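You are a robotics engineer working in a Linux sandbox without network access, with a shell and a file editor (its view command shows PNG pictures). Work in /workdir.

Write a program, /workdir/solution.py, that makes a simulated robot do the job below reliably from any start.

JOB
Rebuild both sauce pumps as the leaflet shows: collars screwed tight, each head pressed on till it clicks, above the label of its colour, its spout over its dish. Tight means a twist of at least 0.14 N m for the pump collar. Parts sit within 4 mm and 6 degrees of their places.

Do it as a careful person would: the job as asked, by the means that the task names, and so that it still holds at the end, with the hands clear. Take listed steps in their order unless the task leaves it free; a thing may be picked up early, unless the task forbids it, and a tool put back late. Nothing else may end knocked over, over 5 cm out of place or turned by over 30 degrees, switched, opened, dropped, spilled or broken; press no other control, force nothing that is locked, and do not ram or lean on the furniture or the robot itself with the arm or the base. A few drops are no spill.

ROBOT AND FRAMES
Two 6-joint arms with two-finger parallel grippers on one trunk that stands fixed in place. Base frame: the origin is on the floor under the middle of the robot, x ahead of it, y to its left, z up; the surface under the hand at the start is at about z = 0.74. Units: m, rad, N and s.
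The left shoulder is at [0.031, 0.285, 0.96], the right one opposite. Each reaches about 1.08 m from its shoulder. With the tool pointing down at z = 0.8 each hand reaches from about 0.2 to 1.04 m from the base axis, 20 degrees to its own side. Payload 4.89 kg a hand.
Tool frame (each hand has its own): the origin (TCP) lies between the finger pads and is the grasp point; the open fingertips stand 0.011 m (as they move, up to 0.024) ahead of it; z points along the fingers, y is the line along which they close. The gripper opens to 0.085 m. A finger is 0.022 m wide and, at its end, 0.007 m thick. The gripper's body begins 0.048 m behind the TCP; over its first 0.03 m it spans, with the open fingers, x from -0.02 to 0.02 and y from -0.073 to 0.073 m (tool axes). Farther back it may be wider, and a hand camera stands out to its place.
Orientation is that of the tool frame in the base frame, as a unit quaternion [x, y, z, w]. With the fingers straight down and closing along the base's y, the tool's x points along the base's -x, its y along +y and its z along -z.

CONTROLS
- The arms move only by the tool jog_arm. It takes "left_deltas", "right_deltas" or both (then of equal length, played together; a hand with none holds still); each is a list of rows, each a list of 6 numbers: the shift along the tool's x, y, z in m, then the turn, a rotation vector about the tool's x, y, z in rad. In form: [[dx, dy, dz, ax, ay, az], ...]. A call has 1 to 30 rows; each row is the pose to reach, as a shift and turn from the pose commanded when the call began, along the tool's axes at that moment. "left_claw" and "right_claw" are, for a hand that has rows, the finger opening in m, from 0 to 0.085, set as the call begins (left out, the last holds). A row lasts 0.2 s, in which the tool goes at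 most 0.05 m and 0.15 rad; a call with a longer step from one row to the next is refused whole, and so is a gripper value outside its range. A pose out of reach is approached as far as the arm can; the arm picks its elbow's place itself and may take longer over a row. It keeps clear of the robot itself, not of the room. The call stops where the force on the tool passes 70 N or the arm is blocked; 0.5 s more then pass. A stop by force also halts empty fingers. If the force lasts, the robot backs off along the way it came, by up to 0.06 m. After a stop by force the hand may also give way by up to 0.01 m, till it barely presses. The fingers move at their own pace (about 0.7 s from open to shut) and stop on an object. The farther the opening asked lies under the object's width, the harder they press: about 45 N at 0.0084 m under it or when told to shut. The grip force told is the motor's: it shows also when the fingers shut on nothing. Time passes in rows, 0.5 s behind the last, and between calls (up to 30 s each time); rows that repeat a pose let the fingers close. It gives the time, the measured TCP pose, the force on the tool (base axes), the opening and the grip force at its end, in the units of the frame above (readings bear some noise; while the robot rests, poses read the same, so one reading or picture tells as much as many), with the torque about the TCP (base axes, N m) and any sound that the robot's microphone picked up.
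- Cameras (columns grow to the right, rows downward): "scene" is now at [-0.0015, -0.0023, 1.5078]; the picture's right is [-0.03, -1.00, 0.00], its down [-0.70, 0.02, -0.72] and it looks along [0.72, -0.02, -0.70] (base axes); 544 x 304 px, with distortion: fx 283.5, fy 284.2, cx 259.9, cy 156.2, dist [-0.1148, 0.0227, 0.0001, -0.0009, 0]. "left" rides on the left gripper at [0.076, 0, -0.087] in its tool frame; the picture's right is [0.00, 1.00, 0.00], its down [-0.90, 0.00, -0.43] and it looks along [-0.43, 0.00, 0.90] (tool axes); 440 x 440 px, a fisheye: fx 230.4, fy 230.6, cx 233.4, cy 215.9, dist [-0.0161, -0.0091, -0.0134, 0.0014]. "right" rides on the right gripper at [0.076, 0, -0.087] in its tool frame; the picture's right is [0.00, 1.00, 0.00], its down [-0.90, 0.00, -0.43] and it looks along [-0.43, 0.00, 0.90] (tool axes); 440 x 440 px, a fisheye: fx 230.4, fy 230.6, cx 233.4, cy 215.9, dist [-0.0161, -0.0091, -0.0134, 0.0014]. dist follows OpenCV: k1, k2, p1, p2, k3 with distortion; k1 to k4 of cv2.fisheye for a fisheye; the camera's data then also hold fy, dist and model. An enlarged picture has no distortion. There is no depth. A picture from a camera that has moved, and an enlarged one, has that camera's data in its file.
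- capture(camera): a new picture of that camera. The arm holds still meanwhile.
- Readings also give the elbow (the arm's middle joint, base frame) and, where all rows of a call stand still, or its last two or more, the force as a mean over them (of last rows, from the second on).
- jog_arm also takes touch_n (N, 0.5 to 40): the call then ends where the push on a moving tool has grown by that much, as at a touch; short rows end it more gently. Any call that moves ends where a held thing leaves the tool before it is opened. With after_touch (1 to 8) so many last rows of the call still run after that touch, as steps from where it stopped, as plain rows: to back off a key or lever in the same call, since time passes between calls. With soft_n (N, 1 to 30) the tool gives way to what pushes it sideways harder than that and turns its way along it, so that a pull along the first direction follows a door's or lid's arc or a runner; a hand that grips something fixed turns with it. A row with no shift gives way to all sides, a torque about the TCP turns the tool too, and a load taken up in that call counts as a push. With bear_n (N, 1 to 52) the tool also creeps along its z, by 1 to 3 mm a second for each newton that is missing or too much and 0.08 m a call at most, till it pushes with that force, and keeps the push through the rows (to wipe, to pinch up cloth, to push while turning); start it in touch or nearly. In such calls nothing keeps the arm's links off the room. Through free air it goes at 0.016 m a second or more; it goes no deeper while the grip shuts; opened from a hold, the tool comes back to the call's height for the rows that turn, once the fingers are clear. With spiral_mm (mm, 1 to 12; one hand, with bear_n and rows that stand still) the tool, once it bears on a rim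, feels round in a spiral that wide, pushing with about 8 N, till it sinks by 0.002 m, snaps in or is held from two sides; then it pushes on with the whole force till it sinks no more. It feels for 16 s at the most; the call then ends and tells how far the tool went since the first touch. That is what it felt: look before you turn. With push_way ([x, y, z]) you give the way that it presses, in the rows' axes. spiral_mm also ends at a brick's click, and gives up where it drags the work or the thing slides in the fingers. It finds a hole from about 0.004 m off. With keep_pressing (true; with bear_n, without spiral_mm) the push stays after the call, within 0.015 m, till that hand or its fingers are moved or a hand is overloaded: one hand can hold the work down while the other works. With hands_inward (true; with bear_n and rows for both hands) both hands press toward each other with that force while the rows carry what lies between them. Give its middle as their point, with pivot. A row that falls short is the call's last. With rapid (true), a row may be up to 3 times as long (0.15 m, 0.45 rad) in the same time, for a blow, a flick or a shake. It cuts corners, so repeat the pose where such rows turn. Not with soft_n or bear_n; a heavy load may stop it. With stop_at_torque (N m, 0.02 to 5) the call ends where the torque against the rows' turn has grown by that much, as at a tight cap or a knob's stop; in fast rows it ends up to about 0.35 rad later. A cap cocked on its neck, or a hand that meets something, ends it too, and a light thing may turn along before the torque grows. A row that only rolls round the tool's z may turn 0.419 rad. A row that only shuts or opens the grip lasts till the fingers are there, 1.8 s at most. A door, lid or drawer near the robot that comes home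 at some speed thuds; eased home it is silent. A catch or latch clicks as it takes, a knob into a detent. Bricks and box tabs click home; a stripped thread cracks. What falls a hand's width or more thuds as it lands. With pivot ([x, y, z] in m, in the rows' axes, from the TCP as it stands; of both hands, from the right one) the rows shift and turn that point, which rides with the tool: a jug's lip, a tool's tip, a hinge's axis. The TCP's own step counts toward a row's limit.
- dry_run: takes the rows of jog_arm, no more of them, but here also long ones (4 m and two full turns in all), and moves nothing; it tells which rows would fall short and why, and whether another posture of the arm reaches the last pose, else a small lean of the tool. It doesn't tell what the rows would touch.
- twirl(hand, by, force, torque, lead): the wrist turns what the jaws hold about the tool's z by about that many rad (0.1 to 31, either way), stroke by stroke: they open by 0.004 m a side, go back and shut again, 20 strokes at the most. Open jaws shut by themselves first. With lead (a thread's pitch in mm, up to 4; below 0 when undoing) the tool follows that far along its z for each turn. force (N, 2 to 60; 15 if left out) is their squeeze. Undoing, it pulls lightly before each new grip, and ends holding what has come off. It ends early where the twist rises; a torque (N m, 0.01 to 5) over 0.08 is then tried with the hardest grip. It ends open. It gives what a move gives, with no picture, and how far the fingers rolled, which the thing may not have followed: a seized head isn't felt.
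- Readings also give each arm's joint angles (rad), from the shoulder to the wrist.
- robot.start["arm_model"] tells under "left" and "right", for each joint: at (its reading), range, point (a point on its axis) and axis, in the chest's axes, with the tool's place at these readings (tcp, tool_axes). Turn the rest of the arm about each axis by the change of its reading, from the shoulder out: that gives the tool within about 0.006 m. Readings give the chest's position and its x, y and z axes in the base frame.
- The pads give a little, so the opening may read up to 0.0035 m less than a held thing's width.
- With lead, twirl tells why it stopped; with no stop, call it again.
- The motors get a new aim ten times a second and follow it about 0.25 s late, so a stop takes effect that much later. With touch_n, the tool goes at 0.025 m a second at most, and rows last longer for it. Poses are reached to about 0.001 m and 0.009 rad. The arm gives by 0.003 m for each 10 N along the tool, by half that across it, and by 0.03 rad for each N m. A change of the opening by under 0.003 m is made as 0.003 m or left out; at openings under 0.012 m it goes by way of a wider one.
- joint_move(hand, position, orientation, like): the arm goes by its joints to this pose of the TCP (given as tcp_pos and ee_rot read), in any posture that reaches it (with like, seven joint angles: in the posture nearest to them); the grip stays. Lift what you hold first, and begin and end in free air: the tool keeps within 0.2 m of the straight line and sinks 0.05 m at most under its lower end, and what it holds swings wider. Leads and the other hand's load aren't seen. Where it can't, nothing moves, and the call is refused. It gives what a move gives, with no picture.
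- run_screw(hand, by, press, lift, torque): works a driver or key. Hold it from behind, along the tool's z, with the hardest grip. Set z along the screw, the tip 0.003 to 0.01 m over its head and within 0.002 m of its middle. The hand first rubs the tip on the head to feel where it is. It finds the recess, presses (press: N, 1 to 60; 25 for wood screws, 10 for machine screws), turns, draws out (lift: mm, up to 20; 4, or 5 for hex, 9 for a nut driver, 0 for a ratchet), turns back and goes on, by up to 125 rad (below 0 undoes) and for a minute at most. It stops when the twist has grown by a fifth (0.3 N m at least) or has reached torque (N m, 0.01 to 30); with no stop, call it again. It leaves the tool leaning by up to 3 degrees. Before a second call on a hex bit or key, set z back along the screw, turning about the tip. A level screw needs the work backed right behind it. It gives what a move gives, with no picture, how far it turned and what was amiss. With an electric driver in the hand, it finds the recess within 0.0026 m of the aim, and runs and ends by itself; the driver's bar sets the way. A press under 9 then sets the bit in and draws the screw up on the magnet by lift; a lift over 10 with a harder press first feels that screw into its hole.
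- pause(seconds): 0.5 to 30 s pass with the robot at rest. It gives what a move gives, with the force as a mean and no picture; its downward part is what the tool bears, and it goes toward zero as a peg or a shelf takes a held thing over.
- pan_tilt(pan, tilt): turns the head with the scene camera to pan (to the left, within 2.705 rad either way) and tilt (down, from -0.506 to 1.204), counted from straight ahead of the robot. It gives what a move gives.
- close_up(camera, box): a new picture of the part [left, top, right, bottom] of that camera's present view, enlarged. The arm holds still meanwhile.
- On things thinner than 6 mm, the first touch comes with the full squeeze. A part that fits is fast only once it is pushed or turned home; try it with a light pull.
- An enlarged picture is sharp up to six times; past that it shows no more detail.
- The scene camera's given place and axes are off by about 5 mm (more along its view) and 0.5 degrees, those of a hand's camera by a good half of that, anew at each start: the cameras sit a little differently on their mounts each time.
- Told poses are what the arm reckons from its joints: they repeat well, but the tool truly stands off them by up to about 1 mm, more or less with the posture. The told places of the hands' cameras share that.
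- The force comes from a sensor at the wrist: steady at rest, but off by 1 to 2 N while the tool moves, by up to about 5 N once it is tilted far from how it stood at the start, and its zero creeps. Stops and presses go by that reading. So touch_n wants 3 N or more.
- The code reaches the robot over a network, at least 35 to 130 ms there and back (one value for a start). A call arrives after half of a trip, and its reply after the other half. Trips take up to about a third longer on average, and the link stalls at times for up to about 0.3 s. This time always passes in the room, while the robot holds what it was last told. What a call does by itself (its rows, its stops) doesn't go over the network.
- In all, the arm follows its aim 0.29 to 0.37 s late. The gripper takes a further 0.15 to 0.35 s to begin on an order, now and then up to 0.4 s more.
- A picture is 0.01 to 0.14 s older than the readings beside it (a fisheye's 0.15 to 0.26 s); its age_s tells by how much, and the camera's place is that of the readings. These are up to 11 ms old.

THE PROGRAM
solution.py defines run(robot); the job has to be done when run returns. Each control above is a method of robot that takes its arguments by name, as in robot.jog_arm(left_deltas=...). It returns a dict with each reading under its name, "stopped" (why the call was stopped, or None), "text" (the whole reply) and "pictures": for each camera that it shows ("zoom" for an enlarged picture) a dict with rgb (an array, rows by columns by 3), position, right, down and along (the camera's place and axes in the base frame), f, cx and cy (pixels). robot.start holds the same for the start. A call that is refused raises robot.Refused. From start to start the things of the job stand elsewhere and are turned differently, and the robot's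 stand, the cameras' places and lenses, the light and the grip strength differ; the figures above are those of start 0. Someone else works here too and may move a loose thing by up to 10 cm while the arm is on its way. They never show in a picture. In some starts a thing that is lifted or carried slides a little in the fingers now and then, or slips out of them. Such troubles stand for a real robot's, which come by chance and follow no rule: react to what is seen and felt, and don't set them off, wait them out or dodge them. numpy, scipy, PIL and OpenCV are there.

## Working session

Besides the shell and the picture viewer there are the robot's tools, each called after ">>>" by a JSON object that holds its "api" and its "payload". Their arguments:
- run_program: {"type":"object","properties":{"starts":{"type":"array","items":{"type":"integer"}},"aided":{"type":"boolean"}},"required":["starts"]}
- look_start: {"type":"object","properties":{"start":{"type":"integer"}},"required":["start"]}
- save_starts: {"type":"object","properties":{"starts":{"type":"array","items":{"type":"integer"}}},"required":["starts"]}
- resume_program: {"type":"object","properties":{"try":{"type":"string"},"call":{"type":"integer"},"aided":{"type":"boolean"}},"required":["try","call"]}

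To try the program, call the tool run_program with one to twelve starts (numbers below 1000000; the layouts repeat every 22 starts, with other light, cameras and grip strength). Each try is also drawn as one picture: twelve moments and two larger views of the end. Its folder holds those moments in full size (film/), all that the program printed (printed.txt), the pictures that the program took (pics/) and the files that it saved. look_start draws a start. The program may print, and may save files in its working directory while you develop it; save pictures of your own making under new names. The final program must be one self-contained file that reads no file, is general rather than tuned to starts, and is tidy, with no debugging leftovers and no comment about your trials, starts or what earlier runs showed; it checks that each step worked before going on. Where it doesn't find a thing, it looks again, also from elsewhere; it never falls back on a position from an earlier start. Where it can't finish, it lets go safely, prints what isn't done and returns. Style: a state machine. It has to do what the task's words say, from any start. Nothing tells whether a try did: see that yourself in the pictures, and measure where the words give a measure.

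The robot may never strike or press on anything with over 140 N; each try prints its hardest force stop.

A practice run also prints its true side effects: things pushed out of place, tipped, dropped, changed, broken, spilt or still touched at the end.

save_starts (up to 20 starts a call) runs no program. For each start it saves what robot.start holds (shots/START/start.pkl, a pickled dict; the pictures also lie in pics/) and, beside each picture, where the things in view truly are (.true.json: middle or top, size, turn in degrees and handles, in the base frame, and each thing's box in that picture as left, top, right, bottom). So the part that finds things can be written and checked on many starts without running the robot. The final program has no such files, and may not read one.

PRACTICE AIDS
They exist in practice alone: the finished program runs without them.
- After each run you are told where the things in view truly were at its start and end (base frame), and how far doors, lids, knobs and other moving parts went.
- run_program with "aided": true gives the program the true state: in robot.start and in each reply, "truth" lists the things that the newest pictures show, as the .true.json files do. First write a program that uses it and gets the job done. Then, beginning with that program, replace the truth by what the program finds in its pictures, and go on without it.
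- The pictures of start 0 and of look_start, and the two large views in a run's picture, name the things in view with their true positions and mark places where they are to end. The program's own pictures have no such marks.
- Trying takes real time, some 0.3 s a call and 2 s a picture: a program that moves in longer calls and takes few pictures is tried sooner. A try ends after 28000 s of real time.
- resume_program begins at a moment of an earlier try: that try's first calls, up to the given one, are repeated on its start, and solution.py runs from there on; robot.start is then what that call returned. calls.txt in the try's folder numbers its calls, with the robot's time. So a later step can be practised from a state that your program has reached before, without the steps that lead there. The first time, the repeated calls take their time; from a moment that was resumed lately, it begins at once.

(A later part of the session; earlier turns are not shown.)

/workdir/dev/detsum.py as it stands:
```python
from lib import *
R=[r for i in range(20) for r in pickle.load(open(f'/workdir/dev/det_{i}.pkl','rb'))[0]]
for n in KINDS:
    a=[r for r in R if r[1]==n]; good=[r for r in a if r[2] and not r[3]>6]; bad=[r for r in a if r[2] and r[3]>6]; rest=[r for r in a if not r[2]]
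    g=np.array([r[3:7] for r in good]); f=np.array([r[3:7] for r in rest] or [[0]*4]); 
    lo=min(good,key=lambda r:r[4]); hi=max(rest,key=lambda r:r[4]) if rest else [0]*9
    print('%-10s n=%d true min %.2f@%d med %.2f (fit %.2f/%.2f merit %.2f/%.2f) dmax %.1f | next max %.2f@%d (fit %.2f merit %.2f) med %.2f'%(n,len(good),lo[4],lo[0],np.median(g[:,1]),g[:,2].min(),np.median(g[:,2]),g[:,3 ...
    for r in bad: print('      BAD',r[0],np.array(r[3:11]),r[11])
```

```bash
cd /workdir && cat src/i_job.py
```

```text
# ---------------------------------------------------------------------------------------------
# The job
# ---------------------------------------------------------------------------------------------

State = enum.Enum("State", "CALIBRATE SURVEY CHOOSE READ_LABELS MAKE_ROOM APPROACH GRIP SLIDE CARRY AIM INSERT "
                           "RELEASE INSPECT TIGHTEN TURN PRESS RECOVER FINISH DONE")

GOOD_MATCH = 0.225
HOVER = 0.012
PINCH = 10 * MM
COLLAR_TORQUE = 0.22
THREAD_PITCH_MM = 3.0
PRESS_FORCES = (20.0, 32.0, 42.0, 50.0, 56.0)
ARM_GIVE = 0.5 * MM
MOST_TROUBLES = 14
MOST_MOVES = 14
NUDGES = np.array([(1.5, 0), (-3, 0), (4.5, 0), (-6, 0), (3, 1.5), (0, -3)]) * MM
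MOUTHS = {"stand": (0.0, 0.13), "lid": (10.8 * MM, 0.085), "barrel": (122 * MM, 0.04), "piston": (89.3 * MM, 0.05)}
LABEL = oblong((-36, 36), (-11, 11), 0, 8)[:, :3]


class Job:
    """The state machine. Each state is a method that does one step and names the next state."""

    def __init__(self, robot):
        self.robot = robot
        self.hands = {name: Hand(robot, name) for name in HANDS}
        self.world = World()
        self.planner = Planner(self.world, {name: hand.arm for name, hand in self.hands.items()})
        self.plan, self.taken, self.fastening, self.sights = None, None, None, []
        self.calibrated, self.labels_read, self.slipped = False, False, False
        self.rounds, self.troubles, self.moves, self.tries = 0, 0, 0, Counter()

    def run(self):
        state = State.CALIBRATE
        while state is not State.DONE:
            try:
                state = getattr(self, state.name.lower())()
            except (Trouble, self.robot.Refused) as trouble:
                self.setback(trouble)
                state = State.DONE if state is State.FINISH or self.troubles > 2 * MOST_TROUBLES else State.RECOVER
        missing = [str(seat) for seat in self.world.seats if not seat.done]
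        print("Not done: " + ", ".join(missing) if missing else "Both pumps are rebuilt.")

    # Helpers

    def setback(self, reason):
        """Note a step that has to be done again, with another grasp."""
        print(f"Setback: {reason}.")
        self.troubles += 1
        if self.plan:
            self.planner.failures[self.plan.hand, self.taken or self.plan.grasp] += 1
        return State.CHOOSE

    @property
    def hand(self):
        return self.hands[self.plan.hand]

    def again(self, state, limit, reason):
        """Repeat a state, unless that has been done too often for the present plan."""
        self.tries[state] += 1
        if self.tries[state] > limit:
            raise Trouble(reason)
        return state

    def cloud(self):
        return self.world.cloud(*[self.plan.thing] if self.taken else [])

    def route(self, hand, goal):
        way = hand.name, hand.tool, goal, hand.body(), self.cloud()
        carrying = self.taken and hand is self.hand and distance(hand.tool, goal) > 0.1
        corners = carrying and self.planner.low_route(*way) or self.planner.route(*way)
        if corners is None:
            raise Trouble(f"the {hand.name} hand has no free way")
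        hand.move(*corners)

    def park(self, hand):
        if not hand.is_at(park_pose(hand)):
            self.route(hand, park_pose(hand))

    def travel(self, hand, goal):
        for other in self.hands.values():
            if other is not hand:
                self.park(other)
        self.route(hand, goal)

    def sweep(self, stop):
        """Bring both hands to one of the survey's stops and tell the points that they look at."""
        stops = {hand: survey_stops(hand, self.rounds)[stop] for hand in self.hands.values()}
        stopped = jog({hand: hand.path([tool], 0.07, 0.25) for hand, (_, tool) in stops.items()}, rapid=True)["stopped"]
        if stopped:
            raise Trouble(f"the arms were stopped: {stopped}")
        return [(hand, target) for hand, (target, _) in stops.items()]

    def look_from(self, eye, target, points, hands):
        """A picture from a given place, by the first of the hands that gets there."""
        for hand in hands:
            tool = self.planner.viewpoint(hand, eye, target)
            if tool is not None:
                self.travel(hand, tool)
                return hand.look(points)
        return None

    def look_round(self, stand):
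        """Views from above of what may lie on, beside or behind the stand."""
        views = []
        for dx, dy in ((0.15, 0.1), (0.15, -0.1), (-0.05, -0.15), (-0.05, 0.15)):
            target = np.array([*stand.centre()[:2] + (dx, dy), TABLE])
            hands = sorted(self.hands.values(), key=lambda hand: length(hand.arm.base - target))
            area = place(pose(target), circle(170, 0, 8)[:, :3])
            views.append(self.look_from(target + 0.4 * UP, target - (dx / 2, dy / 2, 0), area, hands))
        return [view for view in views if view]

    def find_again(self, thing, rise=0.0, fallen=False, elsewhere=()):
        """Fit a thing from where the hand is. One that has fallen, does not show well or has its spout to be
        checked is looked at from other places too."""
        hand, skin, others = self.hand, thing.skin(), self.world.others(thing)
        play, rise = 4 * MM, max(rise / 2, 1.5 * MM)

        def best_fit(views, play, rise):
            guesses = [Thing(thing.kind, at, None) for at in (thing.pose, *elsewhere)]
            fits = [locate(guess, views, others, play, rise, fallen) for guess in guesses]
            return max(fits, key=lambda fit: fit.score)

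        near = skin[length(skin - hand.tool[:3, 3]) < 0.16]
        views = [hand.look(near if len(near) else skin)]
        fit = best_fit(views, play, rise)
        towards = unit((hand.arm.base - thing.centre()) * (1, 1, 0))
        on_rod = "head" in thing.kind.name and thing.pose[2, 3] > TABLE + RIM
        for bearing in (0.8, -0.8):
            if fit.match < GOOD_MATCH or (fallen or on_rod) and len(views) < 2:
                eye = thing.centre() + place(turn_z(bearing), towards) * 0.08 + UP * (0.2 + thing.kind.radius)
                view = self.look_from(eye, thing.centre(), skin, [hand])
                if view:
                    views.append(view)
                    fit = best_fit(views, 1.5 * play, 2 * rise)
                    if fit.match < GOOD_MATCH:
                        fit = best_fit([view], 1.5 * play, 2 * rise)
        if fit.match < GOOD_MATCH:
            self.world.doubt(thing)
            raise Trouble(f"the {thing.kind.name} is not where it was")
        return fit.pose

    def take_grasp(self, grasp):
        self.plan = self.plan._replace(grasp=grasp)
        self.hand.load = self.plan.thing.shape.solids.moved(inverse(grasp.tool))

    def held_pose(self):
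        return self.hand.tool @ inverse(self.plan.grasp.tool)

    def grips(self):
        return self.hand.squeeze > 6.0 and abs(self.hand.width - self.plan.grasp.width) < 5 * MM

    def is_threaded(self):
        """Whether the part in the hand is down on its rod, where it may cling to the pump."""
        seat, held = self.plan.seat, self.held_pose()
        return (seat and seat.fastens() and length((held - self.plan.goal)[:2, 3]) < 0.01
                and held[2, 3] < min(seat.height + 0.02, seat.entry - 4 * MM))

    def check_grip(self):
        if not self.grips():
            raise Trouble(f"the {self.plan.thing.kind.name} is not in the fingers")

    def let_go(self):
        reply = self.hand.set_opening(self.plan.grasp.opening)
        self.hand.load, self.taken = NOTHING, None
        return reply

    def hover(self):
        """The tool pose that holds the part just above its goal."""
        plan = self.plan
        entry = plan.seat.entry if plan.seat else plan.goal[2, 3] + 0.01
        return at_height(plan.goal, entry + HOVER) @ plan.grasp.tool

    def guide(self):
        """The thing that shows the way into the seat, the pose of its mouth, and how much of it to look at."""
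        seat = self.plan.seat
        thing = seat.guide.part if seat.guide else self.world.stand
        height, span = MOUTHS[thing.kind.name]
        return thing, thing.pose @ (lift(height) if seat.guide else seat.offset), span

    def sight_pose(self):
        """A pose near the hover from which the camera sees much of the guide, past the part in the hand."""
        hand, (thing, mouth, span) = self.hand, self.guide()
        points = place(thing.pose, thing.shape.edges[:, :3])
        points = points[length(points - mouth[:3, 3]) < span] + MM * UP
        fixed = solids_of(self.world.others(self.plan.thing), mouth[:3, 3], span).grown(-MM)
        hover, cloud, options = self.hover(), self.cloud(), []
        for x, y, z in itertools.product((-0.06, -0.03, 0, 0.03, 0.06), (-0.06, -0.03, 0, 0.03, 0.06), (0.01, 0.04)):
            tool = pose((x, y, z)) @ hover
            camera = tool @ hand.mount
            shown = ~(fixed + (hand.fingers() + hand.load).moved(tool).grown(2 * MM)).hide(camera[:3, 3], points)
            shown &= unit(local(camera, points))[:, 2] > 0.75
            used = sum(length(view.eye - camera[:3, 3]) < 0.035 for view in self.sights)
            options.append((2 * length((x, y, z)) + used - shown.mean(), tool, points[shown]))
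        for _, tool, shown in sorted(options, key=lambda option: option[0]):
            if len(shown) and self.planner.is_clear(hand.name, [tool], hand.body(), cloud, 8 * MM):
                return tool, shown
        raise Trouble(f"there is no view of the {thing.kind.name}")

    def measure_grasp(self, view):
        """Fit the part in the fingers, as last known or else slid and swung between them; False if it does not show."""
        hand, grasp, kind = self.hand, copy.copy(self.plan.grasp), self.plan.thing.kind
        pivot = hand.tool @ lift(fingertips(grasp.width) - 8 * MM)
        spin = 0.008 if kind.period == ROUND or kind.name == "lid" else 0.04
        best = None
        for start, play, swing, gain in ((grasp, 0.7 * MM, 0.004, 0.0), (self.taken, 2.5 * MM, 0.05, 0.08),
                                         (self.taken, 6 * MM, 0.2, 0.2)):
            fit = fit_kind(kind, hand.tool @ inverse(start.tool), [view], (play, 0.3 * MM, play, 0.006, swing, spin),
                           pivot, NOTHING, max(3 * MM, 2.5 * play))
            if fit.match >= (best.match + gain if best else GOOD_MATCH):
                best = fit
        if best:
            grasp.tool = inverse(best.pose) @ hand.tool
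            self.take_grasp(grasp)
        return best is not None

    def measure_guide(self):
        """Fit the guide to the sights taken and set the goal over its mouth; False if it does not show."""
        thing, mouth, span = self.guide()
        around = solids_of(self.world.others(thing, self.plan.thing), mouth[:3, 3], span)
        sway = 0.03 if thing.kind.name == "piston" else 0.003
        spin = 0.0 if thing.kind.period == ROUND else 0.03
        guess = turned_about(mouth[:3, 3], between(thing.pose[:3, 2], UP)) @ thing.pose
        guess = at_height(guess, self.plan.seat.guide.height if self.plan.seat.guide else TABLE)
        fit = Fit(thing.shape, guess, self.sights, (2.5 * MM, 2.5 * MM, 0.7 * MM, sway, sway, spin), mouth, around)
        if fit.match < GOOD_MATCH:
            return False
        if thing is self.world.stand:
            self.world.move_stand(fit.pose)
        thing.pose = fit.pose
        plan, mouth = self.plan, self.guide()[1]
        keyed = thing if plan.thing.kind.name == "barrel" else self.world.stand
        period = plan.thing.kind.period
        twist = wrap(heading(keyed.pose) - heading(plan.goal), period) if period else 0.0
        self.plan = plan._replace(goal=pose((*mouth[:2, 3], plan.seat.height)) @ turn_z(heading(plan.goal) + twist))
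        return True

    # States

    def calibrate(self):
        """Find each camera's true place on its hand from the edges of the open fingers."""
        views = {hand: [] for hand in self.hands.values()}
        for stop in (1, 0):
            for hand, _ in self.sweep(stop):
                if hand.width < WIDE_OPEN - MM:
                    hand.set_opening(WIDE_OPEN)
                for side in (1, -1):
                    pad = place(hand.tool, PAD_EDGES[:, :3] * (1, side, 1))
                    views[hand].append(View(hand.picture(pad, 0.015), hand.mount))
        self.rounds += 1
        shifts = 3 * MM, 3 * MM, 4 * MM
        for hand in views:
            rough = Fit(OPEN_PADS, np.eye(4), views[hand], (*shifts, 0.005, 0.005, 0.005), hand.mount, reach=10 * MM)
            fine = Fit(OPEN_PADS, rough.pose, views[hand], (*shifts, 0.015, 0.015, 0.015), reach=1.5 * MM)
            if fine.match < GOOD_MATCH:
                raise Trouble(f"the {hand.name} camera does not show its fingers well")
            hand.mount = inverse(fine.pose) @ hand.mount
        self.calibrated, self.rounds = True, 0
        return State.SURVEY

    def survey(self):
        """Look over the whole table: find all that is not in its seat, and see that the dishes are still in theirs."""
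        world = self.world
        for hand in self.hands.values() if world.things else ():
            self.park(hand)
        views = [hand.look(target[None], 0.185) for stop in range(8) for hand, target in self.sweep(stop)]
        self.rounds += 1
        views += self.look_round(world.stand) if world.fallen else []
        search = Search(views, (0.5, -0.78), (1.3, 0.78))
        world.top = search.table_top()
        known = []
        if world.seated():
            fit = locate(world.stand, views, world.things, 3 * MM)
            found = [fit] if fit.match >= GOOD_MATCH else search.find(KINDS["stand"], [], 1, world)
            if not found:
                raise Trouble("the stand is not to be seen")
            world.move_stand(found[0].pose)
            known = [world.stand, *world.seated()]
        known = search.complete(known, world)
        if not any(thing.kind.name == "stand" for thing in known):
            raise Trouble("the stand is not to be seen")
        world.things = known
        for seat in (seat for seat in world.seats if seat.step == DISH_STEP and seat.done):
            fit = locate(seat.part, views, known, 3 * MM)
            seat.part.pose = fit.pose
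            if fit.match < GOOD_MATCH or not world.sits_in(seat.part, seat):
                self.setback(f"the {seat} has been knocked out of its ring")
                others = world.others(seat.part)
                seat.part, seat.done = None, False
                world.fallen.add(seat.kind)
                world.things = search.complete(others, world)
        for seat, part in itertools.product(world.waiting(), world.loose()):
            if part.kind is seat.kind and (seat.fastens() or seat.step == DISH_STEP) and world.sits_in(part, seat):
                seat.part, seat.done = part, not seat.fastens()
        return State.CHOOSE

    def choose(self):
        """Decide on the next move, in the order of the leaflet."""
        world, planner = self.world, self.planner
        waiting = world.waiting()
        if not waiting or self.troubles > MOST_TROUBLES:
            return State.FINISH
        loose = [seat for seat in waiting if seat.part]
        if not planner.works_at(world.stand.pose) and not world.seated():
            self.plan = planner.stand_move()
        elif not self.labels_read:
            return State.READ_LABELS
        else:
            self.plan = planner.fastening(loose[0]) if loose else planner.next_move(waiting)
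        self.moves += 1
        if self.moves > MOST_MOVES:
            self.setback(f"the {waiting[0]} comes no nearer to its place")
        self.fastening, self.slipped = self.plan.thing if self.plan and loose else None, False
        self.tries.clear()
        return State.APPROACH if self.plan else State.MAKE_ROOM

    def make_room(self):
        """No grasp will do. If two searches agree on a part's place, pull the stand away from it or push it clear."""
        world, waiting = self.world, self.world.waiting()
        parts = [part for part in world.loose() if any(part.kind is seat.kind for seat in waiting)]
        for part in (part for part in parts if world.trust(part) < 0):
            if world.stand.solids().gap(part.skin(), 0.12) < 0.12:
                self.plan = self.planner.stand_move(part)
            if self.plan:
                return State.APPROACH
            stroke = self.planner.shove(part)
            if stroke:
                hand = self.hands[stroke.hand]
                hand.set_opening(0.0)
                self.travel(hand, backed(stroke.start))
                hand.feel(stroke.start, stroke.end)
                hand.move(backed(hand.tool))
                return State.SURVEY
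        world.doubt(*parts)
        world.fallen.update(seat.kind for seat in waiting)
        raise Trouble(f"there is no way to fit the {waiting[0]}")

    def read_labels(self):
        """Look at the stand's front and give the red head to the pump with the red label."""
        stand = self.world.stand
        labels = {side: place(stand.pose @ pose(np.array([56 * side, -31, 75]) * MM) @ turn_x(QUARTER), LABEL)
                  for side in (1, -1)}
        hands = sorted(self.hands.values(), key=lambda hand: length(hand.arm.base - stand.centre()))
        for eye in place(stand.pose, [(x, y, 0.34) for y in (-0.16, -0.12, -0.09) for x in (0, 0.06, -0.06)]):
            view = self.look_from(eye, stand.centre(), stand.skin(), hands)
            if view:
                fit = locate(stand, [view], self.world.things, 4 * MM)
                if fit.match < GOOD_MATCH:
                    raise Trouble("the stand is not where it was")
                self.world.move_stand(fit.pose)
                redness = {side: np.median(view.sample(view.image, points[None])[0] @ (1, -1, 0))
                           for side, points in labels.items()}
                if abs(redness[1] - redness[-1]) > 0.3:
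                    for seat in (seat for seat in self.world.seats if seat.step == HEAD_STEP):
                        seat.kind = KINDS["red head" if redness[seat.side] > redness[-seat.side] else "cream head"]
                    self.labels_read = True
                    return State.CHOOSE
        raise Trouble("the labels cannot be read")

    def approach(self):
        """Stop short of the thing and measure its place from there."""
        plan, hand = self.plan, self.hand
        if hand.width > plan.grasp.opening + 3 * MM:
            hand.set_opening(plan.grasp.opening)
        self.travel(hand, backed(plan.thing.pose @ plan.grasp.tool))
        if hand.width < plan.grasp.opening - 2 * MM:
            hand.set_opening(plan.grasp.opening)
        fallen = plan.thing.kind in self.world.fallen and plan.thing in self.world.loose()
        found = self.find_again(plan.thing, fallen=fallen)
        if plan.thing is self.world.stand:
            self.world.move_stand(found)
        plan.thing.pose = found
        if self.planner.picker(plan.thing).cost(plan.hand, plan.grasp) == math.inf:
            return State.CHOOSE
        if distance(hand.tool, backed(found @ plan.grasp.tool)) > 0.015:
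            self.route(hand, backed(found @ plan.grasp.tool))
        return State.GRIP

    def spout_error(self):
        return wrap(heading(self.world.stand.pose) - heading(self.plan.thing.pose))

    def grip(self):
        """Feel down to the thing and close the fingers on it, no further than a firm grip needs."""
        plan, hand = self.plan, self.hand
        tool = plan.thing.pose @ plan.grasp.tool
        if hand.feel(backed(tool), tool) and length(hand.tool[:3, 3] - tool[:3, 3]) > 2 * MM:
            hand.move(backed(hand.tool, 0.03))
            return self.again(State.APPROACH, 1, f"the fingers meet something near the {plan.thing.kind.name}")
        if plan.seat and plan.seat.part and plan.thing.kind.name == "collar":
            return State.TIGHTEN
        hand.set_opening(max(0.0, plan.grasp.width - PINCH))
        self.check_grip()
        if plan.thing is self.world.stand:
            return State.SLIDE
        if plan.seat and plan.seat.part:
            return State.TURN
        self.taken = plan.grasp
        self.take_grasp(plan.grasp)
        hand.move(self.planner.lift_off(hand.name, hand.tool, hand.body(), self.cloud()))
        return State.CARRY

    def slide(self):
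        """Pull the stand along the table, and on by as much as the arm gives."""
        hand, stand = self.hand, self.world.stand
        start, shift = hand.tool, (self.plan.goal[:3, 3] - stand.pose[:3, 3]) * (1, 1, 0)
        jog({hand: hand.path([pose(shift + 5 * MM * unit(shift)) @ start], 0.008)})
        self.world.move_stand(hand.tool @ inverse(start) @ stand.pose)
        self.let_go()
        hand.move(backed(hand.tool))
        return State.SURVEY

    def carry(self):
        """Bring the part near its goal and look at the seat."""
        self.check_grip()
        self.sights = []
        if self.plan.seat:
            self.sight()
        return State.AIM

    def sight(self):
        hand = self.hand
        for _ in range(3):
            tool, points = self.sight_pose()
            self.travel(hand, tool)
            self.check_grip()
            self.sights.append(hand.look(points))
            self.sights[-1].blockers += hand.load.moved(hand.tool)
            if self.measure_guide():
                return
        raise Trouble(f"the place for the {self.plan.seat} is not to be seen")

    def aim(self):
        """Hold the part over its goal and measure how it sits in the fingers."""
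        hand = self.hand
        self.travel(hand, self.hover())
        self.check_grip()
        points = place(self.held_pose(), self.plan.thing.shape.skin)
        view = hand.look(np.vstack([points, self.guide()[1][:3, 3]]) if self.plan.seat else points)
        if not self.measure_grasp(view) and self.plan.seat and self.plan.seat.fastens():
            raise Trouble(f"the {self.plan.thing.kind.name} sits askew in the fingers")
        if self.plan.seat:
            view.blockers += hand.load.moved(hand.tool)
            self.sights = self.sights[:1] + [view]
            self.measure_guide()
        if hand.is_at(self.hover()):
            return State.INSERT
        return self.again(State.AIM, 4, "the part does not stay put in the fingers")

    def insert(self):
        """Lower the part until it rests, giving way to what pushes it aside."""
        plan, hand = self.plan, self.hand
        seat, rest = plan.seat, plan.goal[2, 3]
        height = let_go_height(seat, plan.goal, plan.goal @ plan.grasp.tool, plan.grasp.width) if seat else rest
        depth = height - 4 * MM if height == rest else height
        corners = [self.hover(), at_height(plan.goal, depth) @ plan.grasp.tool]
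        across = unit(hand.tool[:3, 1] * (1, 1, 0))
        before, nudges = hand.force, iter(NUDGES @ np.array([np.cross(UP, across), across]))
        for _ in range(len(NUDGES) + 1):
            hand.feel(*corners)
            self.check_grip()
            if self.held_pose()[2, 3] < height + (2.2 * MM if seat else 6 * MM):
                return State.PRESS if seat and seat.step == HEAD_STEP else State.RELEASE
            push = (hand.force - before) * (1, 1, 0)
            aside = pose(unit(push) * 0.7 * MM if length(push) > 1.0 else next(nudges, (0, 0, 0)))
            raised = lift(2 * MM) @ hand.tool
            corners = [raised, aside @ raised, aside @ lift(depth - self.held_pose()[2, 3]) @ hand.tool]
        if self.is_threaded():
            return State.PRESS if seat.step == HEAD_STEP else State.RELEASE
        hand.move(at_height(hand.tool, self.hover()[2, 3]))
        return self.again(State.CARRY, 2, f"the {plan.thing.kind.name} does not go down")

    def press(self):
        """Push the head down its rod, harder by stages, until it clicks."""
        hand, seat = self.hand, self.plan.seat
        rest, down = hand.force[2], -hand.tool[2, :3] * (0.67, 0.67, 1.0)

        def push(force):
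            goal = hand.tool @ pose(down * ARM_GIVE * (force + rest - hand.force[2]))
            return jog({hand: hand.path([goal], 2 * MM)})["text"]

        for force in PRESS_FORCES:
            if "snap" in push(force) or self.held_pose()[2, 3] < seat.home + MM:
                push(PRESS_FORCES[0])
                break
        push(1.0)
        return State.RELEASE

    def turn(self):
        """Turn a head that is on its rod until the spout is over the dish."""
        self.hand.move(turned_about(self.plan.thing.pose[:3, 3], turn_z(self.spout_error())) @ self.hand.tool)
        return State.PRESS

    def tighten(self):
        """Screw the collar down until it takes the twist; back it off if it binds too early."""
        hand, seat = self.hand, self.plan.seat
        if seat.fastened:
            hand.read(self.robot.twirl(hand=hand.name, by=-3.0, force=30.0, lead=-THREAD_PITCH_MM))
        seat.fastened = False
        for _ in range(3):
            if not seat.fastened:
                reply = self.robot.twirl(hand=hand.name, by=18.0, force=15.0, torque=COLLAR_TORQUE,
                                         lead=THREAD_PITCH_MM)
                hand.read(reply)
                seat.fastened = "torque asked" in (reply["stopped"] or "")
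        self.slipped = not seat.fastened
        if seat.fastened:
            seat.part.pose = at_height(seat.part.pose, seat.home)
        hand.move(backed(hand.tool))
        return State.INSPECT

    def release(self):
        plan, hand = self.plan, self.hand
        self.slipped = not self.grips()
        falls = plan.thing.kind.name in IN_BORE or self.slipped
        plan.thing.pose = at_height(self.held_pose(), plan.goal[2, 3]) if falls else self.held_pose()
        if plan.seat:
            plan.seat.part = plan.thing
        self.let_go()
        hand.move(backed(hand.tool))
        if is_upright(plan.goal):
            return State.INSPECT
        self.world.fallen.add(plan.thing.kind)
        return State.SURVEY

    def inspect(self):
        """See that the part has stayed where it was put, and whether it is home."""
        part, seat = self.plan.thing, self.plan.seat
        if seat is None:
            part.pose = self.find_again(part)
            return State.CHOOSE
        seat.part = None
        if part.kind.name in IN_BORE:
            if not self.shows_in_bore(seat):
                self.world.fallen.add(part.kind)
                raise Trouble(f"the {seat} is not in the barrel")
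            seat.done = True
        else:
            try:
                landings = self.world.landings(seat) if self.slipped else ()
                part.pose = self.find_again(part, seat.height - seat.home, self.slipped, landings)
            except Trouble:
                self.world.fallen.add(part.kind)
                raise
            if not self.world.sits_in(part, seat):
                return self.setback(f"the {seat} sits askew")
            seat.done = (part.pose[2, 3] < seat.home + 4.5 * MM and (seat.step != COLLAR_STEP or seat.fastened)
                         and (seat.step != HEAD_STEP or abs(self.spout_error()) < 0.052))
        seat.part = part
        if seat.done:
            self.troubles, self.moves = 0, 0
        return State.CHOOSE if seat.done or part is not self.fastening else self.setback(f"the {seat} is not home")

    def shows_in_bore(self, seat):
        """Look down the barrel. Its floor is black; the ball lights up the middle, and the spring hides the rest."""
        mouth = seat.guide.part.pose @ lift(MOUTHS["barrel"][0])
        hands = sorted(self.hands.values(), key=lambda hand: hand is not self.hand)
        view = self.look_from(mouth[:3, 3] + 0.13 * UP, mouth[:3, 3], mouth[None, :3, 3], hands)
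        if view is None:
            raise Trouble("there is no view down the barrel")
        floor = pose((*mouth[:2, 3], TABLE + 45 * MM))
        middle, ring = (np.median(view.sample(view.image, place(floor, circle(radius, 0, 32)[None, :, :3])))
                        for radius in (4, 11))
        return (middle - ring > 0.35) == (seat.kind.name == "ball")

    def recover(self):
        """Empty the hand safely, then look at everything anew or give up."""
        if self.plan:
            plan, hand = self.plan, self.hand
            hand.read(self.robot.pause(seconds=1.0))
            if self.taken and self.grips() and not self.is_threaded():
                self.tries[State.RECOVER] += 1
                if self.tries[State.RECOVER] <= 2:
                    self.tries = Counter({State.RECOVER: self.tries[State.RECOVER]})
                    held = Picker([plan.grasp], lambda name, _: 0.0 if name == plan.hand else math.inf)
                    elsewhere = self.planner.to_table(plan.thing, held) if self.tries[State.RECOVER] > 1 else None
                    self.plan = elsewhere or plan._replace(goal=plan.thing.pose, seat=None)
                    return State.CARRY
                hand.feel(lift(TABLE - hand.body().moved(hand.tool).bottom()) @ hand.tool, force=4.0)
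            if self.taken:
                self.world.fallen.add(plan.thing.kind)
                if plan.seat and length((self.held_pose() - plan.goal)[:2, 3]) < 0.01:
                    return State.RELEASE
            self.let_go()
            self.plan = None
            if hand.body().moved(hand.tool).gap(self.cloud(), 0.02) < 0.02:
                hand.move(backed(hand.tool))
        if self.troubles > MOST_TROUBLES:
            return State.FINISH
        return State.SURVEY if self.calibrated else State.CALIBRATE

    def finish(self):
        for hand in self.hands.values():
            self.park(hand)
        return State.DONE


def run(robot):
    Job(robot).run()
```

```bash
cd /workdir && cp -r src bak/src9 && cat dev/detall.sh; sed -n 1,60p dev/mock.py; cat dev/tail.py
```

```text
(OMP_NUM_THREADS=1 python det.py 0 1 2 3 4 5 6 7 8 9 & OMP_NUM_THREADS=1 python det.py 10 11 12 13 14 15 16 17 18 19; wait) | tail -c 300; echo; python detsum.py
from lib import *
def arms_of(i=0):
    st=pickle.load(open(f'/workdir/shots/{i}/start.pkl','rb'))
    return {h:Arm(st['arm_model'][h],np.array(st['chest position'])) for h in HANDS}
def world_of(i):
    K=pickle.load(open(f'/workdir/dev/det_{i}.pkl','rb'))[1]; w=World(); w.things=[Thing(KINDS[n],T,s) for n,T,s in K]
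    c=(w.things[2].pose[:2,3]+w.things[3].pose[:2,3])/2
    w.seats[-1].kind=KINDS['red head']
    w.top=c+np.array([[-0.22,-0.65],[0.48,-0.65],[0.48,0.65],[-0.22,0.65]]); return w
PARK={h:pose((0.45,s*0.62,1.12))@POINTING_DOWN for h,s in (('left',1),('right',-1))}
STAT=[]
def carried(P,w,h,g,th,tool,hover):
    body=gripper(g.width)+CAMERA_BODY+th.shape.solids.moved(inverse(g.tool)); t0=time.time(); up=P.lift_off(h,tool,body,w.cloud(th))
    way=P.low_route(h,up,hover,body,w.cloud(th)); STAT.append(time.time()-t0)
    return '' if way else '~' if P.route(h,up,hover,body,w.cloud(th)) else '!carry'
def simulate(w,arms):
    P=Planner(w,arms); out=[]; at=dict(PARK); last=None
    for step in range(45):
        open_=[s for s in w.seats if not s.part]
        if not open_: return out,True
        t0=time.time()
        p=P.stand_move() if not w.seated() and not P.works_at(w.stand.pose) else P.next_move([s for s in open_ if s.step==open_[0].step])
        dt=time.time()-t0
        if not p: out.append('NOPLAN:'+open_[0].kind.name+('' if P.works_at(w.stand.pose) else '(stand)')); return out,False
        h,g,th=p.hand,p.grasp,p.thing; tag=''
        if last and last!=h:
            if not P.route(last,at[last],PARK[last],gripper(.06)+CAMERA_BODY,w.cloud()): tag+='!park'
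            at[last]=PARK[last]
        last=h; tool=th.pose@g.tool
        if not P.route(h,at[h],backed(tool),gripper(g.opening)+CAMERA_BODY,w.cloud()): tag+='!go'
        if th is w.stand:
            out.append('STAND%s%.0f/%.0f'%(h[0],*(p.goal[:2,3]-th.pose[:2,3])*1000)+'p%.0f'%math.degrees(g.pitch)+tag); w.move_stand(p.goal); at[h]=backed(p.goal@g.tool); continue
        hover=at_height(p.goal,p.seat.entry+0.012)@g.tool if p.seat else lift(.035)@p.goal@g.tool
        tag+=carried(P,w,h,g,th,tool,hover)
        th.pose=p.goal; end=p.goal@g.tool
        if p.seat: p.seat.part=th; end=lift(let_go_height(p.seat,p.goal,end,g.width)-p.goal[2,3])@end
        at[h]=backed(end)
        out.append((th.kind.name[:4] if p.seat else '>'+th.kind.name[:4].upper())+h[0]+('%.0f'%math.degrees(g.pitch) if g.pitch else '')+tag+('(%.0fs)'%(time.time()-t0) if time.time()-t0>4 else ''))
    return out,False
if __name__=='__main__':
    arms=arms_of()
    for i in map(int,sys.argv[1:]):
        t0=time.time(); out,ok=simulate(world_of(i),arms); print(i,'OK' if ok else 'FAIL','%.0fs'%(time.time()-t0),' '.join(out),'low %.1f/%.1f'%(np.mean(STAT),max(STAT)),flush=True)


# ===== development only: logging =====
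import time as _time, pickle as _pickle, traceback as _tb
_LOG=open('log.txt','w'); _FITS=[]; _S={'t':0.0,'n':0,'pic':0,'state':'','job':None,'truth':[]}; _T0=_time.time()
def _v(a,k=1,d=1): return '['+' '.join('%.*f'%(d,x*k) for x in np.ravel(a))+']'
def _log(*a): _LOG.write(' '.join(map(str,a))+'\n'); _LOG.flush()
class _Robot:
    def __init__(s,r): s._r=r; s.start=r.start; s.Refused=r.Refused
    def __getattr__(s,name):
        def call(**kw):
            r=getattr(s._r,name)(**kw); _S['n']+=1; _S['t']=r.get('time_s',_S['t'])
            if name=='close_up':
                _S['pic']+=1; r['pictures']['zoom']['num']=_S['n']
            if r.get('truth'):
                _S['truth']=r['truth']
                if _S['state']=='survey' and name=='close_up':
                    for t in r['truth']: _S['seen'][t['name'],tuple(np.round(t['centre'],2))]=t
            if name!='close_up':
                h=kw.get('hand') or ('left' if 'left_deltas' in kw else 'right'); o={k:v for k,v in kw.items() if 'deltas' not in k and k!='rapid'}
                extra=[l[:110] for l in r['text'].split('\n') if any(w in l for w in('heard','reach','other arm','rolled','strokes','short','since'))]
                if _S['state'] not in('survey','calibrate') or extra or r['stopped']:
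                  _log('      #%d %.0fs %s %s n%d'%(_S['n'],_S['t'],name[:5],h[0],len(kw.get(h+'_deltas',[]))),o or '',_v(r[h+'_tcp_pos'],1000),'F',_v(r[h+'_contact_force']),'T',_v(r[h+'_wrist_torque'],1,2),'w%.1f/%.0f'%(r[h+'_grip_width']*1000,r[h+'_gripper_force']),(r['stopped'] or '')[:60],extra or '')
            return r
        return call
_vi=View.__init__
def _vinit(s,picture,*a,**k): _vi(s,picture,*a,**k); s.num=picture.get('num'); s.rgb=picture['rgb']
View.__init__=_vinit
_NAMES={id(k.shape):n for n,k in KINDS.items()}; _NAMES[id(OPEN_PADS)]='pads'; _NAMES.update({id(c):'spring' for c in COILS})
_TN={'dish':'drip dish','lid':'pump lid','barrel':'pump barrel','ball':'valve ball','spring':'pump spring','piston':'pump piston','collar':'pump collar','red head':'red pump head','cream head':'cream pump head','stand':'twin pump stand'}
_TC={'dish':(0,0,8.5),'lid':(0,0,13),'barrel':(0,0,61),'ball':(0,0,8),'spring':(0,0,25),'piston':(0,0,44.5),'collar':(0,0,8.5),'red head':(0,-42,23),'cream head':(0,-42,23),'stand':(0,0,52.5)}
_PICS={}
_OPT=eval('''@OPT@''')
_fi=Fit.__init__
def _finit(s,shape,guess,views,play,pivot=None,around=NOTHING,reach=6*MM):
    _fi(s,shape,guess,views,play,pivot,around,reach)
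    if _S['state']=='survey' : return
    n=_NAMES[id(shape)]; pv=guess if pivot is None else pivot; d=inverse(pv)@s.pose@inverse(guess)@pv; e=''
    if n in _TN:
        c=place(s.pose,np.array(_TC[n])*MM); T=[t for t in _S['truth'] if t['name']==_TN[n]]
        if T:
            t=min(T,key=lambda t:length(c-t['centre'])); e='err'+_v(c-t['centre'],1000)+' yaw %.1f/%s tilt %.1f/%s'%(math.degrees(heading(s.pose)),t['yaw'],math.degrees(lean(s.pose)),t.get('tilt',0))
    _log('    fit%d %s %s m%.2f n%d'%(len(_FITS),n,[v.num for v in views],s.match,s.count),'d',_v(d[:3,3],1000),_v(rotation_vector(d),57.3),'at',_v(s.pose[:3,3]-(0,0,TABLE),1000),e)
    for v in views:
        if v.num not in _PICS: _PICS[v.num]=cv2.imencode('.png',np.asarray(v.rgb,np.uint8))[1]
    _FITS.append(dict(name=n,state=_S['state'],guess=guess,play=play,pivot=pivot,around=vars(around),reach=reach,pose=s.pose,match=s.match,count=s.count,
        views=[dict(num=v.num,f=v.focal,centre=v.centre,camera=v.camera,blockers=vars(v.blockers)) for v in views],truth=_S['truth']))
Fit.__init__=_finit
def _wrapstate(name):
    f=getattr(Job,name)
    def g(s):
        _S['state']=name; p=s.plan; _S['seen']={} if name=='survey' else _S.get('seen')
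        _log('%s %.0fs (real %.0f)'%(name.upper(),_S['t'],_time.time()-_T0), '' if not p or name not in('approach','recover') else '%s %s pitch %.0f at %s -> %s %s cost %.2f'%(p.thing.kind.name,p.hand,math.degrees(p.grasp.pitch),_v(p.thing.pose[:3,3],1000,0),p.seat,_v(p.goal[:3,3],1000,0),p.cost))
        try: r=f(s)
        except Exception as e: _log('  !! TROUBLE',repr(e)); raise
        if name=='make_room': _S.setdefault('said',[]).append('ROOM:'+r.name)
        if name=='tighten' and _OPT.get('strip'):
            h=s.hand; h.move(h.tool@lift(.05))
            for tq in (.3,.4,.55,.75,1.0): h.read(s.robot.twirl(hand=h.name,by=3.0,force=15.0,torque=tq,lead=3.0))
            h.move(backed(h.tool))
        if name=='tighten' and _OPT.get('probe'):
            h=s.hand; h.move(h.tool@lift(.05)); op=h.width; h.set_opening(.03); t0=h.tool; z0=s.robot.pause(seconds=.6)[h.name+'_wrist_torque'][2]; out=[]
            for k in range(1,16):
                q=jog({h:[h.tool@turn_z(.012)]*3}); tz=q[h.name+'_wrist_torque'][2]-z0
                out.append('%.3f:%.2f'%(rotation_vector(inverse(t0)@h.tool)[2],tz))
                if abs(tz)>.27: break
            _log('  PROBE',' '.join(out)); h.set_opening(.054); h.move(backed(h.tool))
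        if name=='survey':
            mine=[(_TN[t.kind.name],place(t.pose,np.array(_TC[t.kind.name])*MM),t) for t in s.world.things if t.kind.name in _TN]
            true=[t for t in _S['seen'].values() if t['name'] in _TN.values()]
            same=lambda m,t: m[0]==t['name'] and length(m[1]-t['centre'])<.012
            _log('  found:','; '.join('%s %s %.2f%s'%(m[2].kind.name,_v(m[1],1000,0),m[2].score,' FALSE' if true and not any(same(m,t) for t in true) else ' lying') for m in mine if m[2] not in s.world.seated() and (lean(m[2].pose)>.5 or true and not any(same(m,t) for t in true))),
                 '| true:','; '.join('%s %s tilt %s%s'%(t['name'],_v(t['centre'],1000,0),t.get('tilt',0),'' if any(same(m,t) for m in mine) else ' MISSED') for t in true if t.get('tilt',0)>8 or not any(same(m,t) for m in mine)))
            _S.setdefault('truths',[]).append(true)
            _S.setdefault('worlds',[]).append(([(t.kind.name,t.pose,t.score) for t in s.world.things],s.world.top))
        return r
    setattr(Job,name,g)
for _s in State:
    if _s is not State.DONE: _wrapstate(_s.name.lower())
_sinit=Search.__init__
def _search_init(s,views,*a):
    _S.setdefault('surveys',[]).append([dict(num=v.num,f=v.focal,centre=v.centre,camera=v.camera,blockers=vars(v.blockers)) for v in views])
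    for v in views: _PICS[v.num]=cv2.imencode('.png',np.asarray(v.rgb,np.uint8))[1]
    _sinit(s,views,*a)
Search.__init__=_search_init
import random as _random
_mv=Hand.move
def _move(s,*corners):
    job=_S['job']
    at_lift=_S['state']=='grip'; far=length(corners[-1][:3,3]-s.tool[:3,3])>.1
    if job.taken and s is job.hand and any(k in job.plan.thing.kind.name for k in _OPT.get('kinds',('',))) and _S.get('drops',0)<_OPT.get('most',6) and _random.random()<(_OPT.get('lift',0) if at_lift else _OPT.get('drop',0) if far and _S['state'] in('carry','aim') else 0):
        path=s.path(corners); k=len(path) if at_lift else _random.randrange(int(len(path)*_OPT.get('late',0)),len(path)); _S['drops']=_S.get('drops',0)+1
        if k>2: jog({s:path[:k-2]})
        jog({s:path[max(0,k-2):k+2]},**{s.name+'_claw':job.plan.grasp.opening})
        if not s.is_at(path[min(k+1,len(path)-1)]): raise Trouble('drop and stop')
        _log('  DROP',job.plan.thing.kind.name,_v(job.held_pose()[:3,3]-(0,0,TABLE),1000,0),'stand-rel',_v(local(job.world.stand.pose,job.held_pose()[:3,3]),1000,0))
        s.set_opening(max(0.0,job.plan.grasp.width-PINCH))
        raise Trouble('drop '+job.plan.thing.kind.name)
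    return _mv(s,*corners)
Hand.move=_move
_fl=Hand.feel
def _feel(s,*corners,force=6.0):
    job=_S['job']; key=('ins',job.plan and job.plan.thing.kind.name.split()[-1])
    if _S['state']=='insert' and job.plan.seat and len(corners)==2 and _S.get(key,0)<_OPT.get('each',1) and _S.get('drops',0)<_OPT.get('most',6) and any(k in job.plan.thing.kind.name for k in _OPT.get('kinds',('',))) and _random.random()<_OPT.get('ins',0):
        _S[key]=_S.get(key,0)+1; _S['drops']=_S.get('drops',0)+1; a,b=corners; u=_random.uniform(0.1,0.8)
        at=lift((b-a)[2,3]*u)@a; c=(at@inverse(job.plan.grasp.tool))[:3,3]
        if job.plan.thing.kind.name=='barrel': at=turned_about(c,turn_z(_random.choice((-1,1))*_random.uniform(.05,.5)))@at
        _fl(s,at); _log('  DROP in insert',job.plan.thing.kind.name,'%.2f'%u)
        s.set_opening(job.plan.grasp.opening); s.set_opening(max(0.0,job.plan.grasp.width-PINCH)); return True
    return _fl(s,*corners,force=force)
Hand.feel=_feel
import builtins as _b
def print(*a):
    t=str(a[0])
    if t.startswith('Setback'): _log('  ?? SETBACK',t[9:]); _S.setdefault('said',[]).append('SLIP '+(_S['job'].plan.thing.kind.name if _S['job'].plan else '') if 'held thing' in t else t[9:53].replace('the ',''))
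    else: _b.print(t[:110])
def run(robot):
    try: _S['job']=Job(_Robot(robot)); _S['job'].run()
    except Exception: _log(_tb.format_exc()); _b.print(_tb.format_exc()[-700:])
    _b.print('; '.join(k+('' if n==1 else ' x%d'%n) for k,n in ((k,len(list(g))) for k,g in itertools.groupby(_S.get('said',[])))))
    print('sim %.0f s, real %.0f s, %d calls, %d pics'%(_S['t'],_time.time()-_T0,_S['n'],_S['pic']))
    _pickle.dump(dict(fits=_FITS,pics=_PICS,surveys=_S.get('surveys'),worlds=_S.get('worlds'),truths=_S.get('truths')),open('fits.pkl','wb'))
```

```bash
cd /workdir/dev && time (OMP_NUM_THREADS=1 python mock.py 0 1 2 3 4 5 6 7 8 9 > /tmp/m1.txt & OMP_NUM_THREADS=1 python mock.py 10 11 12 13 14 15 16 17 18 19 > /tmp/m2.txt; wait); cut -c1-230 /tmp/m1.txt /tmp/m2.txt
```

```text
Still running in the background as job /tmp/bash_jobs.1000/84ae95b78ad4 (pid 10568).
```

```bash
cat /tmp/bash_jobs.1000/84ae95b78ad4/stdout /tmp/bash_jobs.1000/84ae95b78ad4/stderr
```

```text
0 OK 68s >COLLl10(5s) STANDr-40/10p0 dishr dishl lidr lidl-10 barrr barrl balll(6s) ballr(6s) spril sprir pistl(4s) pistr-10(5s) collr colll(6s) red r(7s) creal(11s) low 3.2/10.4
1 OK 59s dishl dishr-10 lidr lidr20(9s) barrr-20 barrl-30 ballr(4s) balll-20(4s) sprir sprir-10 pistr pistr collr(5s) >COLLl collr(6s) red r(4s) creal-20 low 3.1/10.4
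2 OK 96s >DISHl STANDl-80/-10p0 dishl dishr lidl lidr-10 barrr barrl-30 ballr(5s) balll10(9s) sprir >SPRIl90 sprir-30(13s) pistr-10 pistl-20 colll(6s) colll20(21s) red l(8s) creal(9s) low 3.6/18.8
3 OK 54s STANDr-30/-20p0 dishl dishr-10 lidr lidl10 barrr-10 barrl-30 ballr(4s) balll-10(4s) sprir sprir-10 pistr pistr collr(6s) colll-10 red r creal-10(6s) low 3.3/18.8
4 OK 48s >LIDl STANDl-50/30p0 dishl dishl lidl lidr-10 barrl-10 barrr-10 balll ballr10 spril sprir-30 pistl pistr-10 colll colll(7s) creal(4s) red r-10 low 3.1/18.8
5 OK 50s STANDl-20/-10p0 dishr >RED r dishr lidl lidr-10 barrl-10 barrl-10 ballr balll-10 spril sprir-10 pistl >PISTl-40 pistl-10(4s) colll collr(4s) red r-10(5s) creal-10 low 3.0/18.8
6 OK 47s STANDl-40/-10p0 dishr dishr lidl lidr-10 barrl barrr balll(5s) ballr(4s) sprir-20 spril-30 pistl pistr colll collr-20(5s) red r-10 >CREAl-20 creal low 2.9/18.8
7 OK 52s STANDr-10/0p0 dishl dishr lidr lidl-10 barrr barrl ballr(4s) balll(5s) spril-10 >SPRIl60 sprir-10(4s) pistr pistl-10 collr-10 >CREAl colll creal-10 red r(6s) low 2.8/18.8
8 OK 46s >BARRl STANDl-110/30p-10 dishl dishr lidl10 lidr-10 barrl barrr-10 balll balll(4s) spril sprir-10 pistl-10 pistr-10 colll collr-10 creal red l-10(7s) low 2.8/18.8
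9 OK 77s dishl dishl lidl lidl10(8s) barrl barrr-30 balll ballr10 spril(5s) spril20(6s) pistl pistr-20(4s) colll(5s) collr-20(9s) red l(9s) creal(12s) low 2.9/18.8
10 OK 73s >DISHr >COLLl STANDr-100/0p0 dishl dishr lidl lidr barrl barrr balll(6s) ballr(4s) sprir spril-10 pistr >PISTl-40 pistl collr colll(6s) red r(7s) creal10(17s) low 3.1/17.3
11 OK 53s STANDr-30/-10p0 dishl dishr-10 lidr lidl-20 barrr barrl-30 ballr balll-20 spril-10 >SPRIr-50(5s) sprir(4s) pistr pistr collr >CREAl colll-10 red r(4s) crear-10(5s) low 2.8/17.3
12 OK 73s >DISHr STANDr-90/-20p0 dishr dishr-10 lidr lidl-20 barrl barrr~ ballr(5s) balll-10(5s) spril >SPRIr-40(9s) sprir-10(6s) pistr pistl-10 collr(5s) collr(5s) creal(4s) red r-10(11s) low 2.9/17.3
13 OK 103s >BARRl >CREAl >COLLl-10(4s) STANDl-100/30p0 dishl(12s) dishl-10(10s) lidr lidl-10 barrl barrl balll(8s) balll(6s) spril(4s) >SPRIr-50 spril-10(8s) pistl pistr-10 colll(5s) colll-20(9s) creal(6s) red r-20(11s) low 3.0/17
14 OK 62s >DISHr STANDr-70/-20p0 dishr dishr-10 lidr lidr-10 barrl-10~ barrr-30 ballr ballr-10(5s) sprir sprir-10(4s) pistr pistr-20 collr collr-20(9s) red r-10(6s) creal-10(6s) low 3.0/17.3
15 OK 73s >RED l STANDl-80/30p0 dishr dishr10(5s) lidr lidl barrr barrl-20 ballr balll-20(8s) spril-10 >SPRIr50 spril-10(5s) pistl(6s) pistr-30 colll colll-20(8s) creal(5s) red l-10(8s) low 3.1/17.3
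16 OK 69s >DISHl10 STANDr-130/10p0 dishl dishr(4s) lidr lidl barrr barrr balll(5s) ballr10(6s) sprir spril-20 pistr pistl collr(6s) >COLLl-40 collr(4s) red r(8s) creal-20(7s) low 3.1/17.3
17 OK 41s >DISHl STANDr-50/70p-10 dishr dishr lidr lidl-10 barrl barrr-10 balll ballr spril sprir-10 pistl pistl-10 colll collr creal red r-10 low 2.9/17.3
18 OK 53s >DISHl STANDl-130/20p0 dishl dishl10(4s) lidr lidl barrl barrl balll ballr-10(5s) spril sprir-10 pistl-10 pistr-30 colll(4s) colll(6s) red r(4s) creal(5s) low 2.9/17.3
19 OK 62s >DISHl STANDr-120/-10p0 dishr dishr10 lidr lidl barrl barrr~ balll(5s) ballr-10(4s) sprir sprir-10(5s) pistl pistr-10 colll(5s) collr(6s) red r(4s) creal-10(5s) low 2.9/17.3

real	11m2.040s
user	20m47.393s
sys	0m3.269s
```

```bash
cd /workdir/dev && mkdir -p /tmp/detbak && cp det_*.pkl /tmp/detbak/ && time bash detall.sh 2>&1 | tail -30 | cut -c1-200
```

```text
5; 1 time 16.2 25; 11 time 14.8 25; 2 time 14.0 25; 12 time 14.2 25; 3 time 15.3 25; 13 time 14.9 25; 14 time 14.2 25; 4 time 16.6 25; 15 time 14.4 25; 5 time 16.6 25; 16 time 15.8 25; 6 time 15.2 25;
stand      n=20 true min 0.45@10 med 0.54 (fit 0.00/0.00 merit 0.00/0.00) dmax 2.7 | next max 0.26@10 (fit 0.00 merit 0.00) med 0.24
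leaflet    n=20 true min 0.33@16 med 0.69 (fit 0.00/0.00 merit 0.00/0.00) dmax 0.0 | next max 0.27@8 (fit 0.00 merit 0.00) med 0.27
left rack  n=20 true min 0.41@10 med 0.46 (fit 0.00/0.00 merit 0.00/0.00) dmax 0.0 | next max 0.34@12 (fit 0.00 merit 0.00) med 0.32
right rack n=20 true min 0.38@8 med 0.46 (fit 0.00/0.00 merit 0.00/0.00) dmax 0.0 | next max 0.24@6 (fit 0.00 merit 0.00) med 0.18
lid        n=40 true min 0.56@17 med 0.65 (fit 0.00/0.00 merit 0.00/0.00) dmax 2.6 | next max 0.35@15 (fit 0.00 merit 0.00) med 0.30
red head   n=20 true min 0.50@13 med 0.56 (fit 0.00/0.00 merit 0.00/0.00) dmax 4.0 | next max 0.30@5 (fit 0.00 merit 0.00) med 0.26
barrel     n=40 true min 0.42@12 med 0.54 (fit 0.00/0.00 merit 0.00/0.00) dmax 2.1 | next max 0.37@4 (fit 0.00 merit 0.00) med 0.35
cream head n=19 true min 0.47@17 med 0.59 (fit 0.00/0.00 merit 0.00/0.00) dmax 4.6 | next max 0.41@4 (fit 0.00 merit 0.00) med 0.36
      BAD 14 [80.39  0.54  0.    0.    0.9   0.25  0.76  0.06] True
dish       n=40 true min 0.48@6 med 0.57 (fit 0.00/0.00 merit 0.00/0.00) dmax 2.5 | next max 0.43@14 (fit 0.00 merit 0.00) med 0.40
collar     n=40 true min 0.47@11 med 0.66 (fit 0.00/0.00 merit 0.00/0.00) dmax 1.9 | next max 0.19@9 (fit 0.00 merit 0.00) med 0.12
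piston     n=40 true min 0.42@17 med 0.50 (fit 0.00/0.00 merit 0.00/0.00) dmax 3.2 | next max 0.29@15 (fit 0.00 merit 0.00) med 0.24
spring     n=40 true min 0.41@7 med 0.47 (fit 0.00/0.00 merit 0.00/0.00) dmax 2.9 | next max 0.32@4 (fit 0.00 merit 0.00) med 0.26
ball       n=40 true min 0.35@3 med 0.49 (fit 0.00/0.00 merit 0.00/0.00) dmax 5.3 | next max 0.35@12 (fit 0.00 merit 0.00) med 0.23
real	2m33.853s
user	5m0.581s
sys	0m1.173s
```

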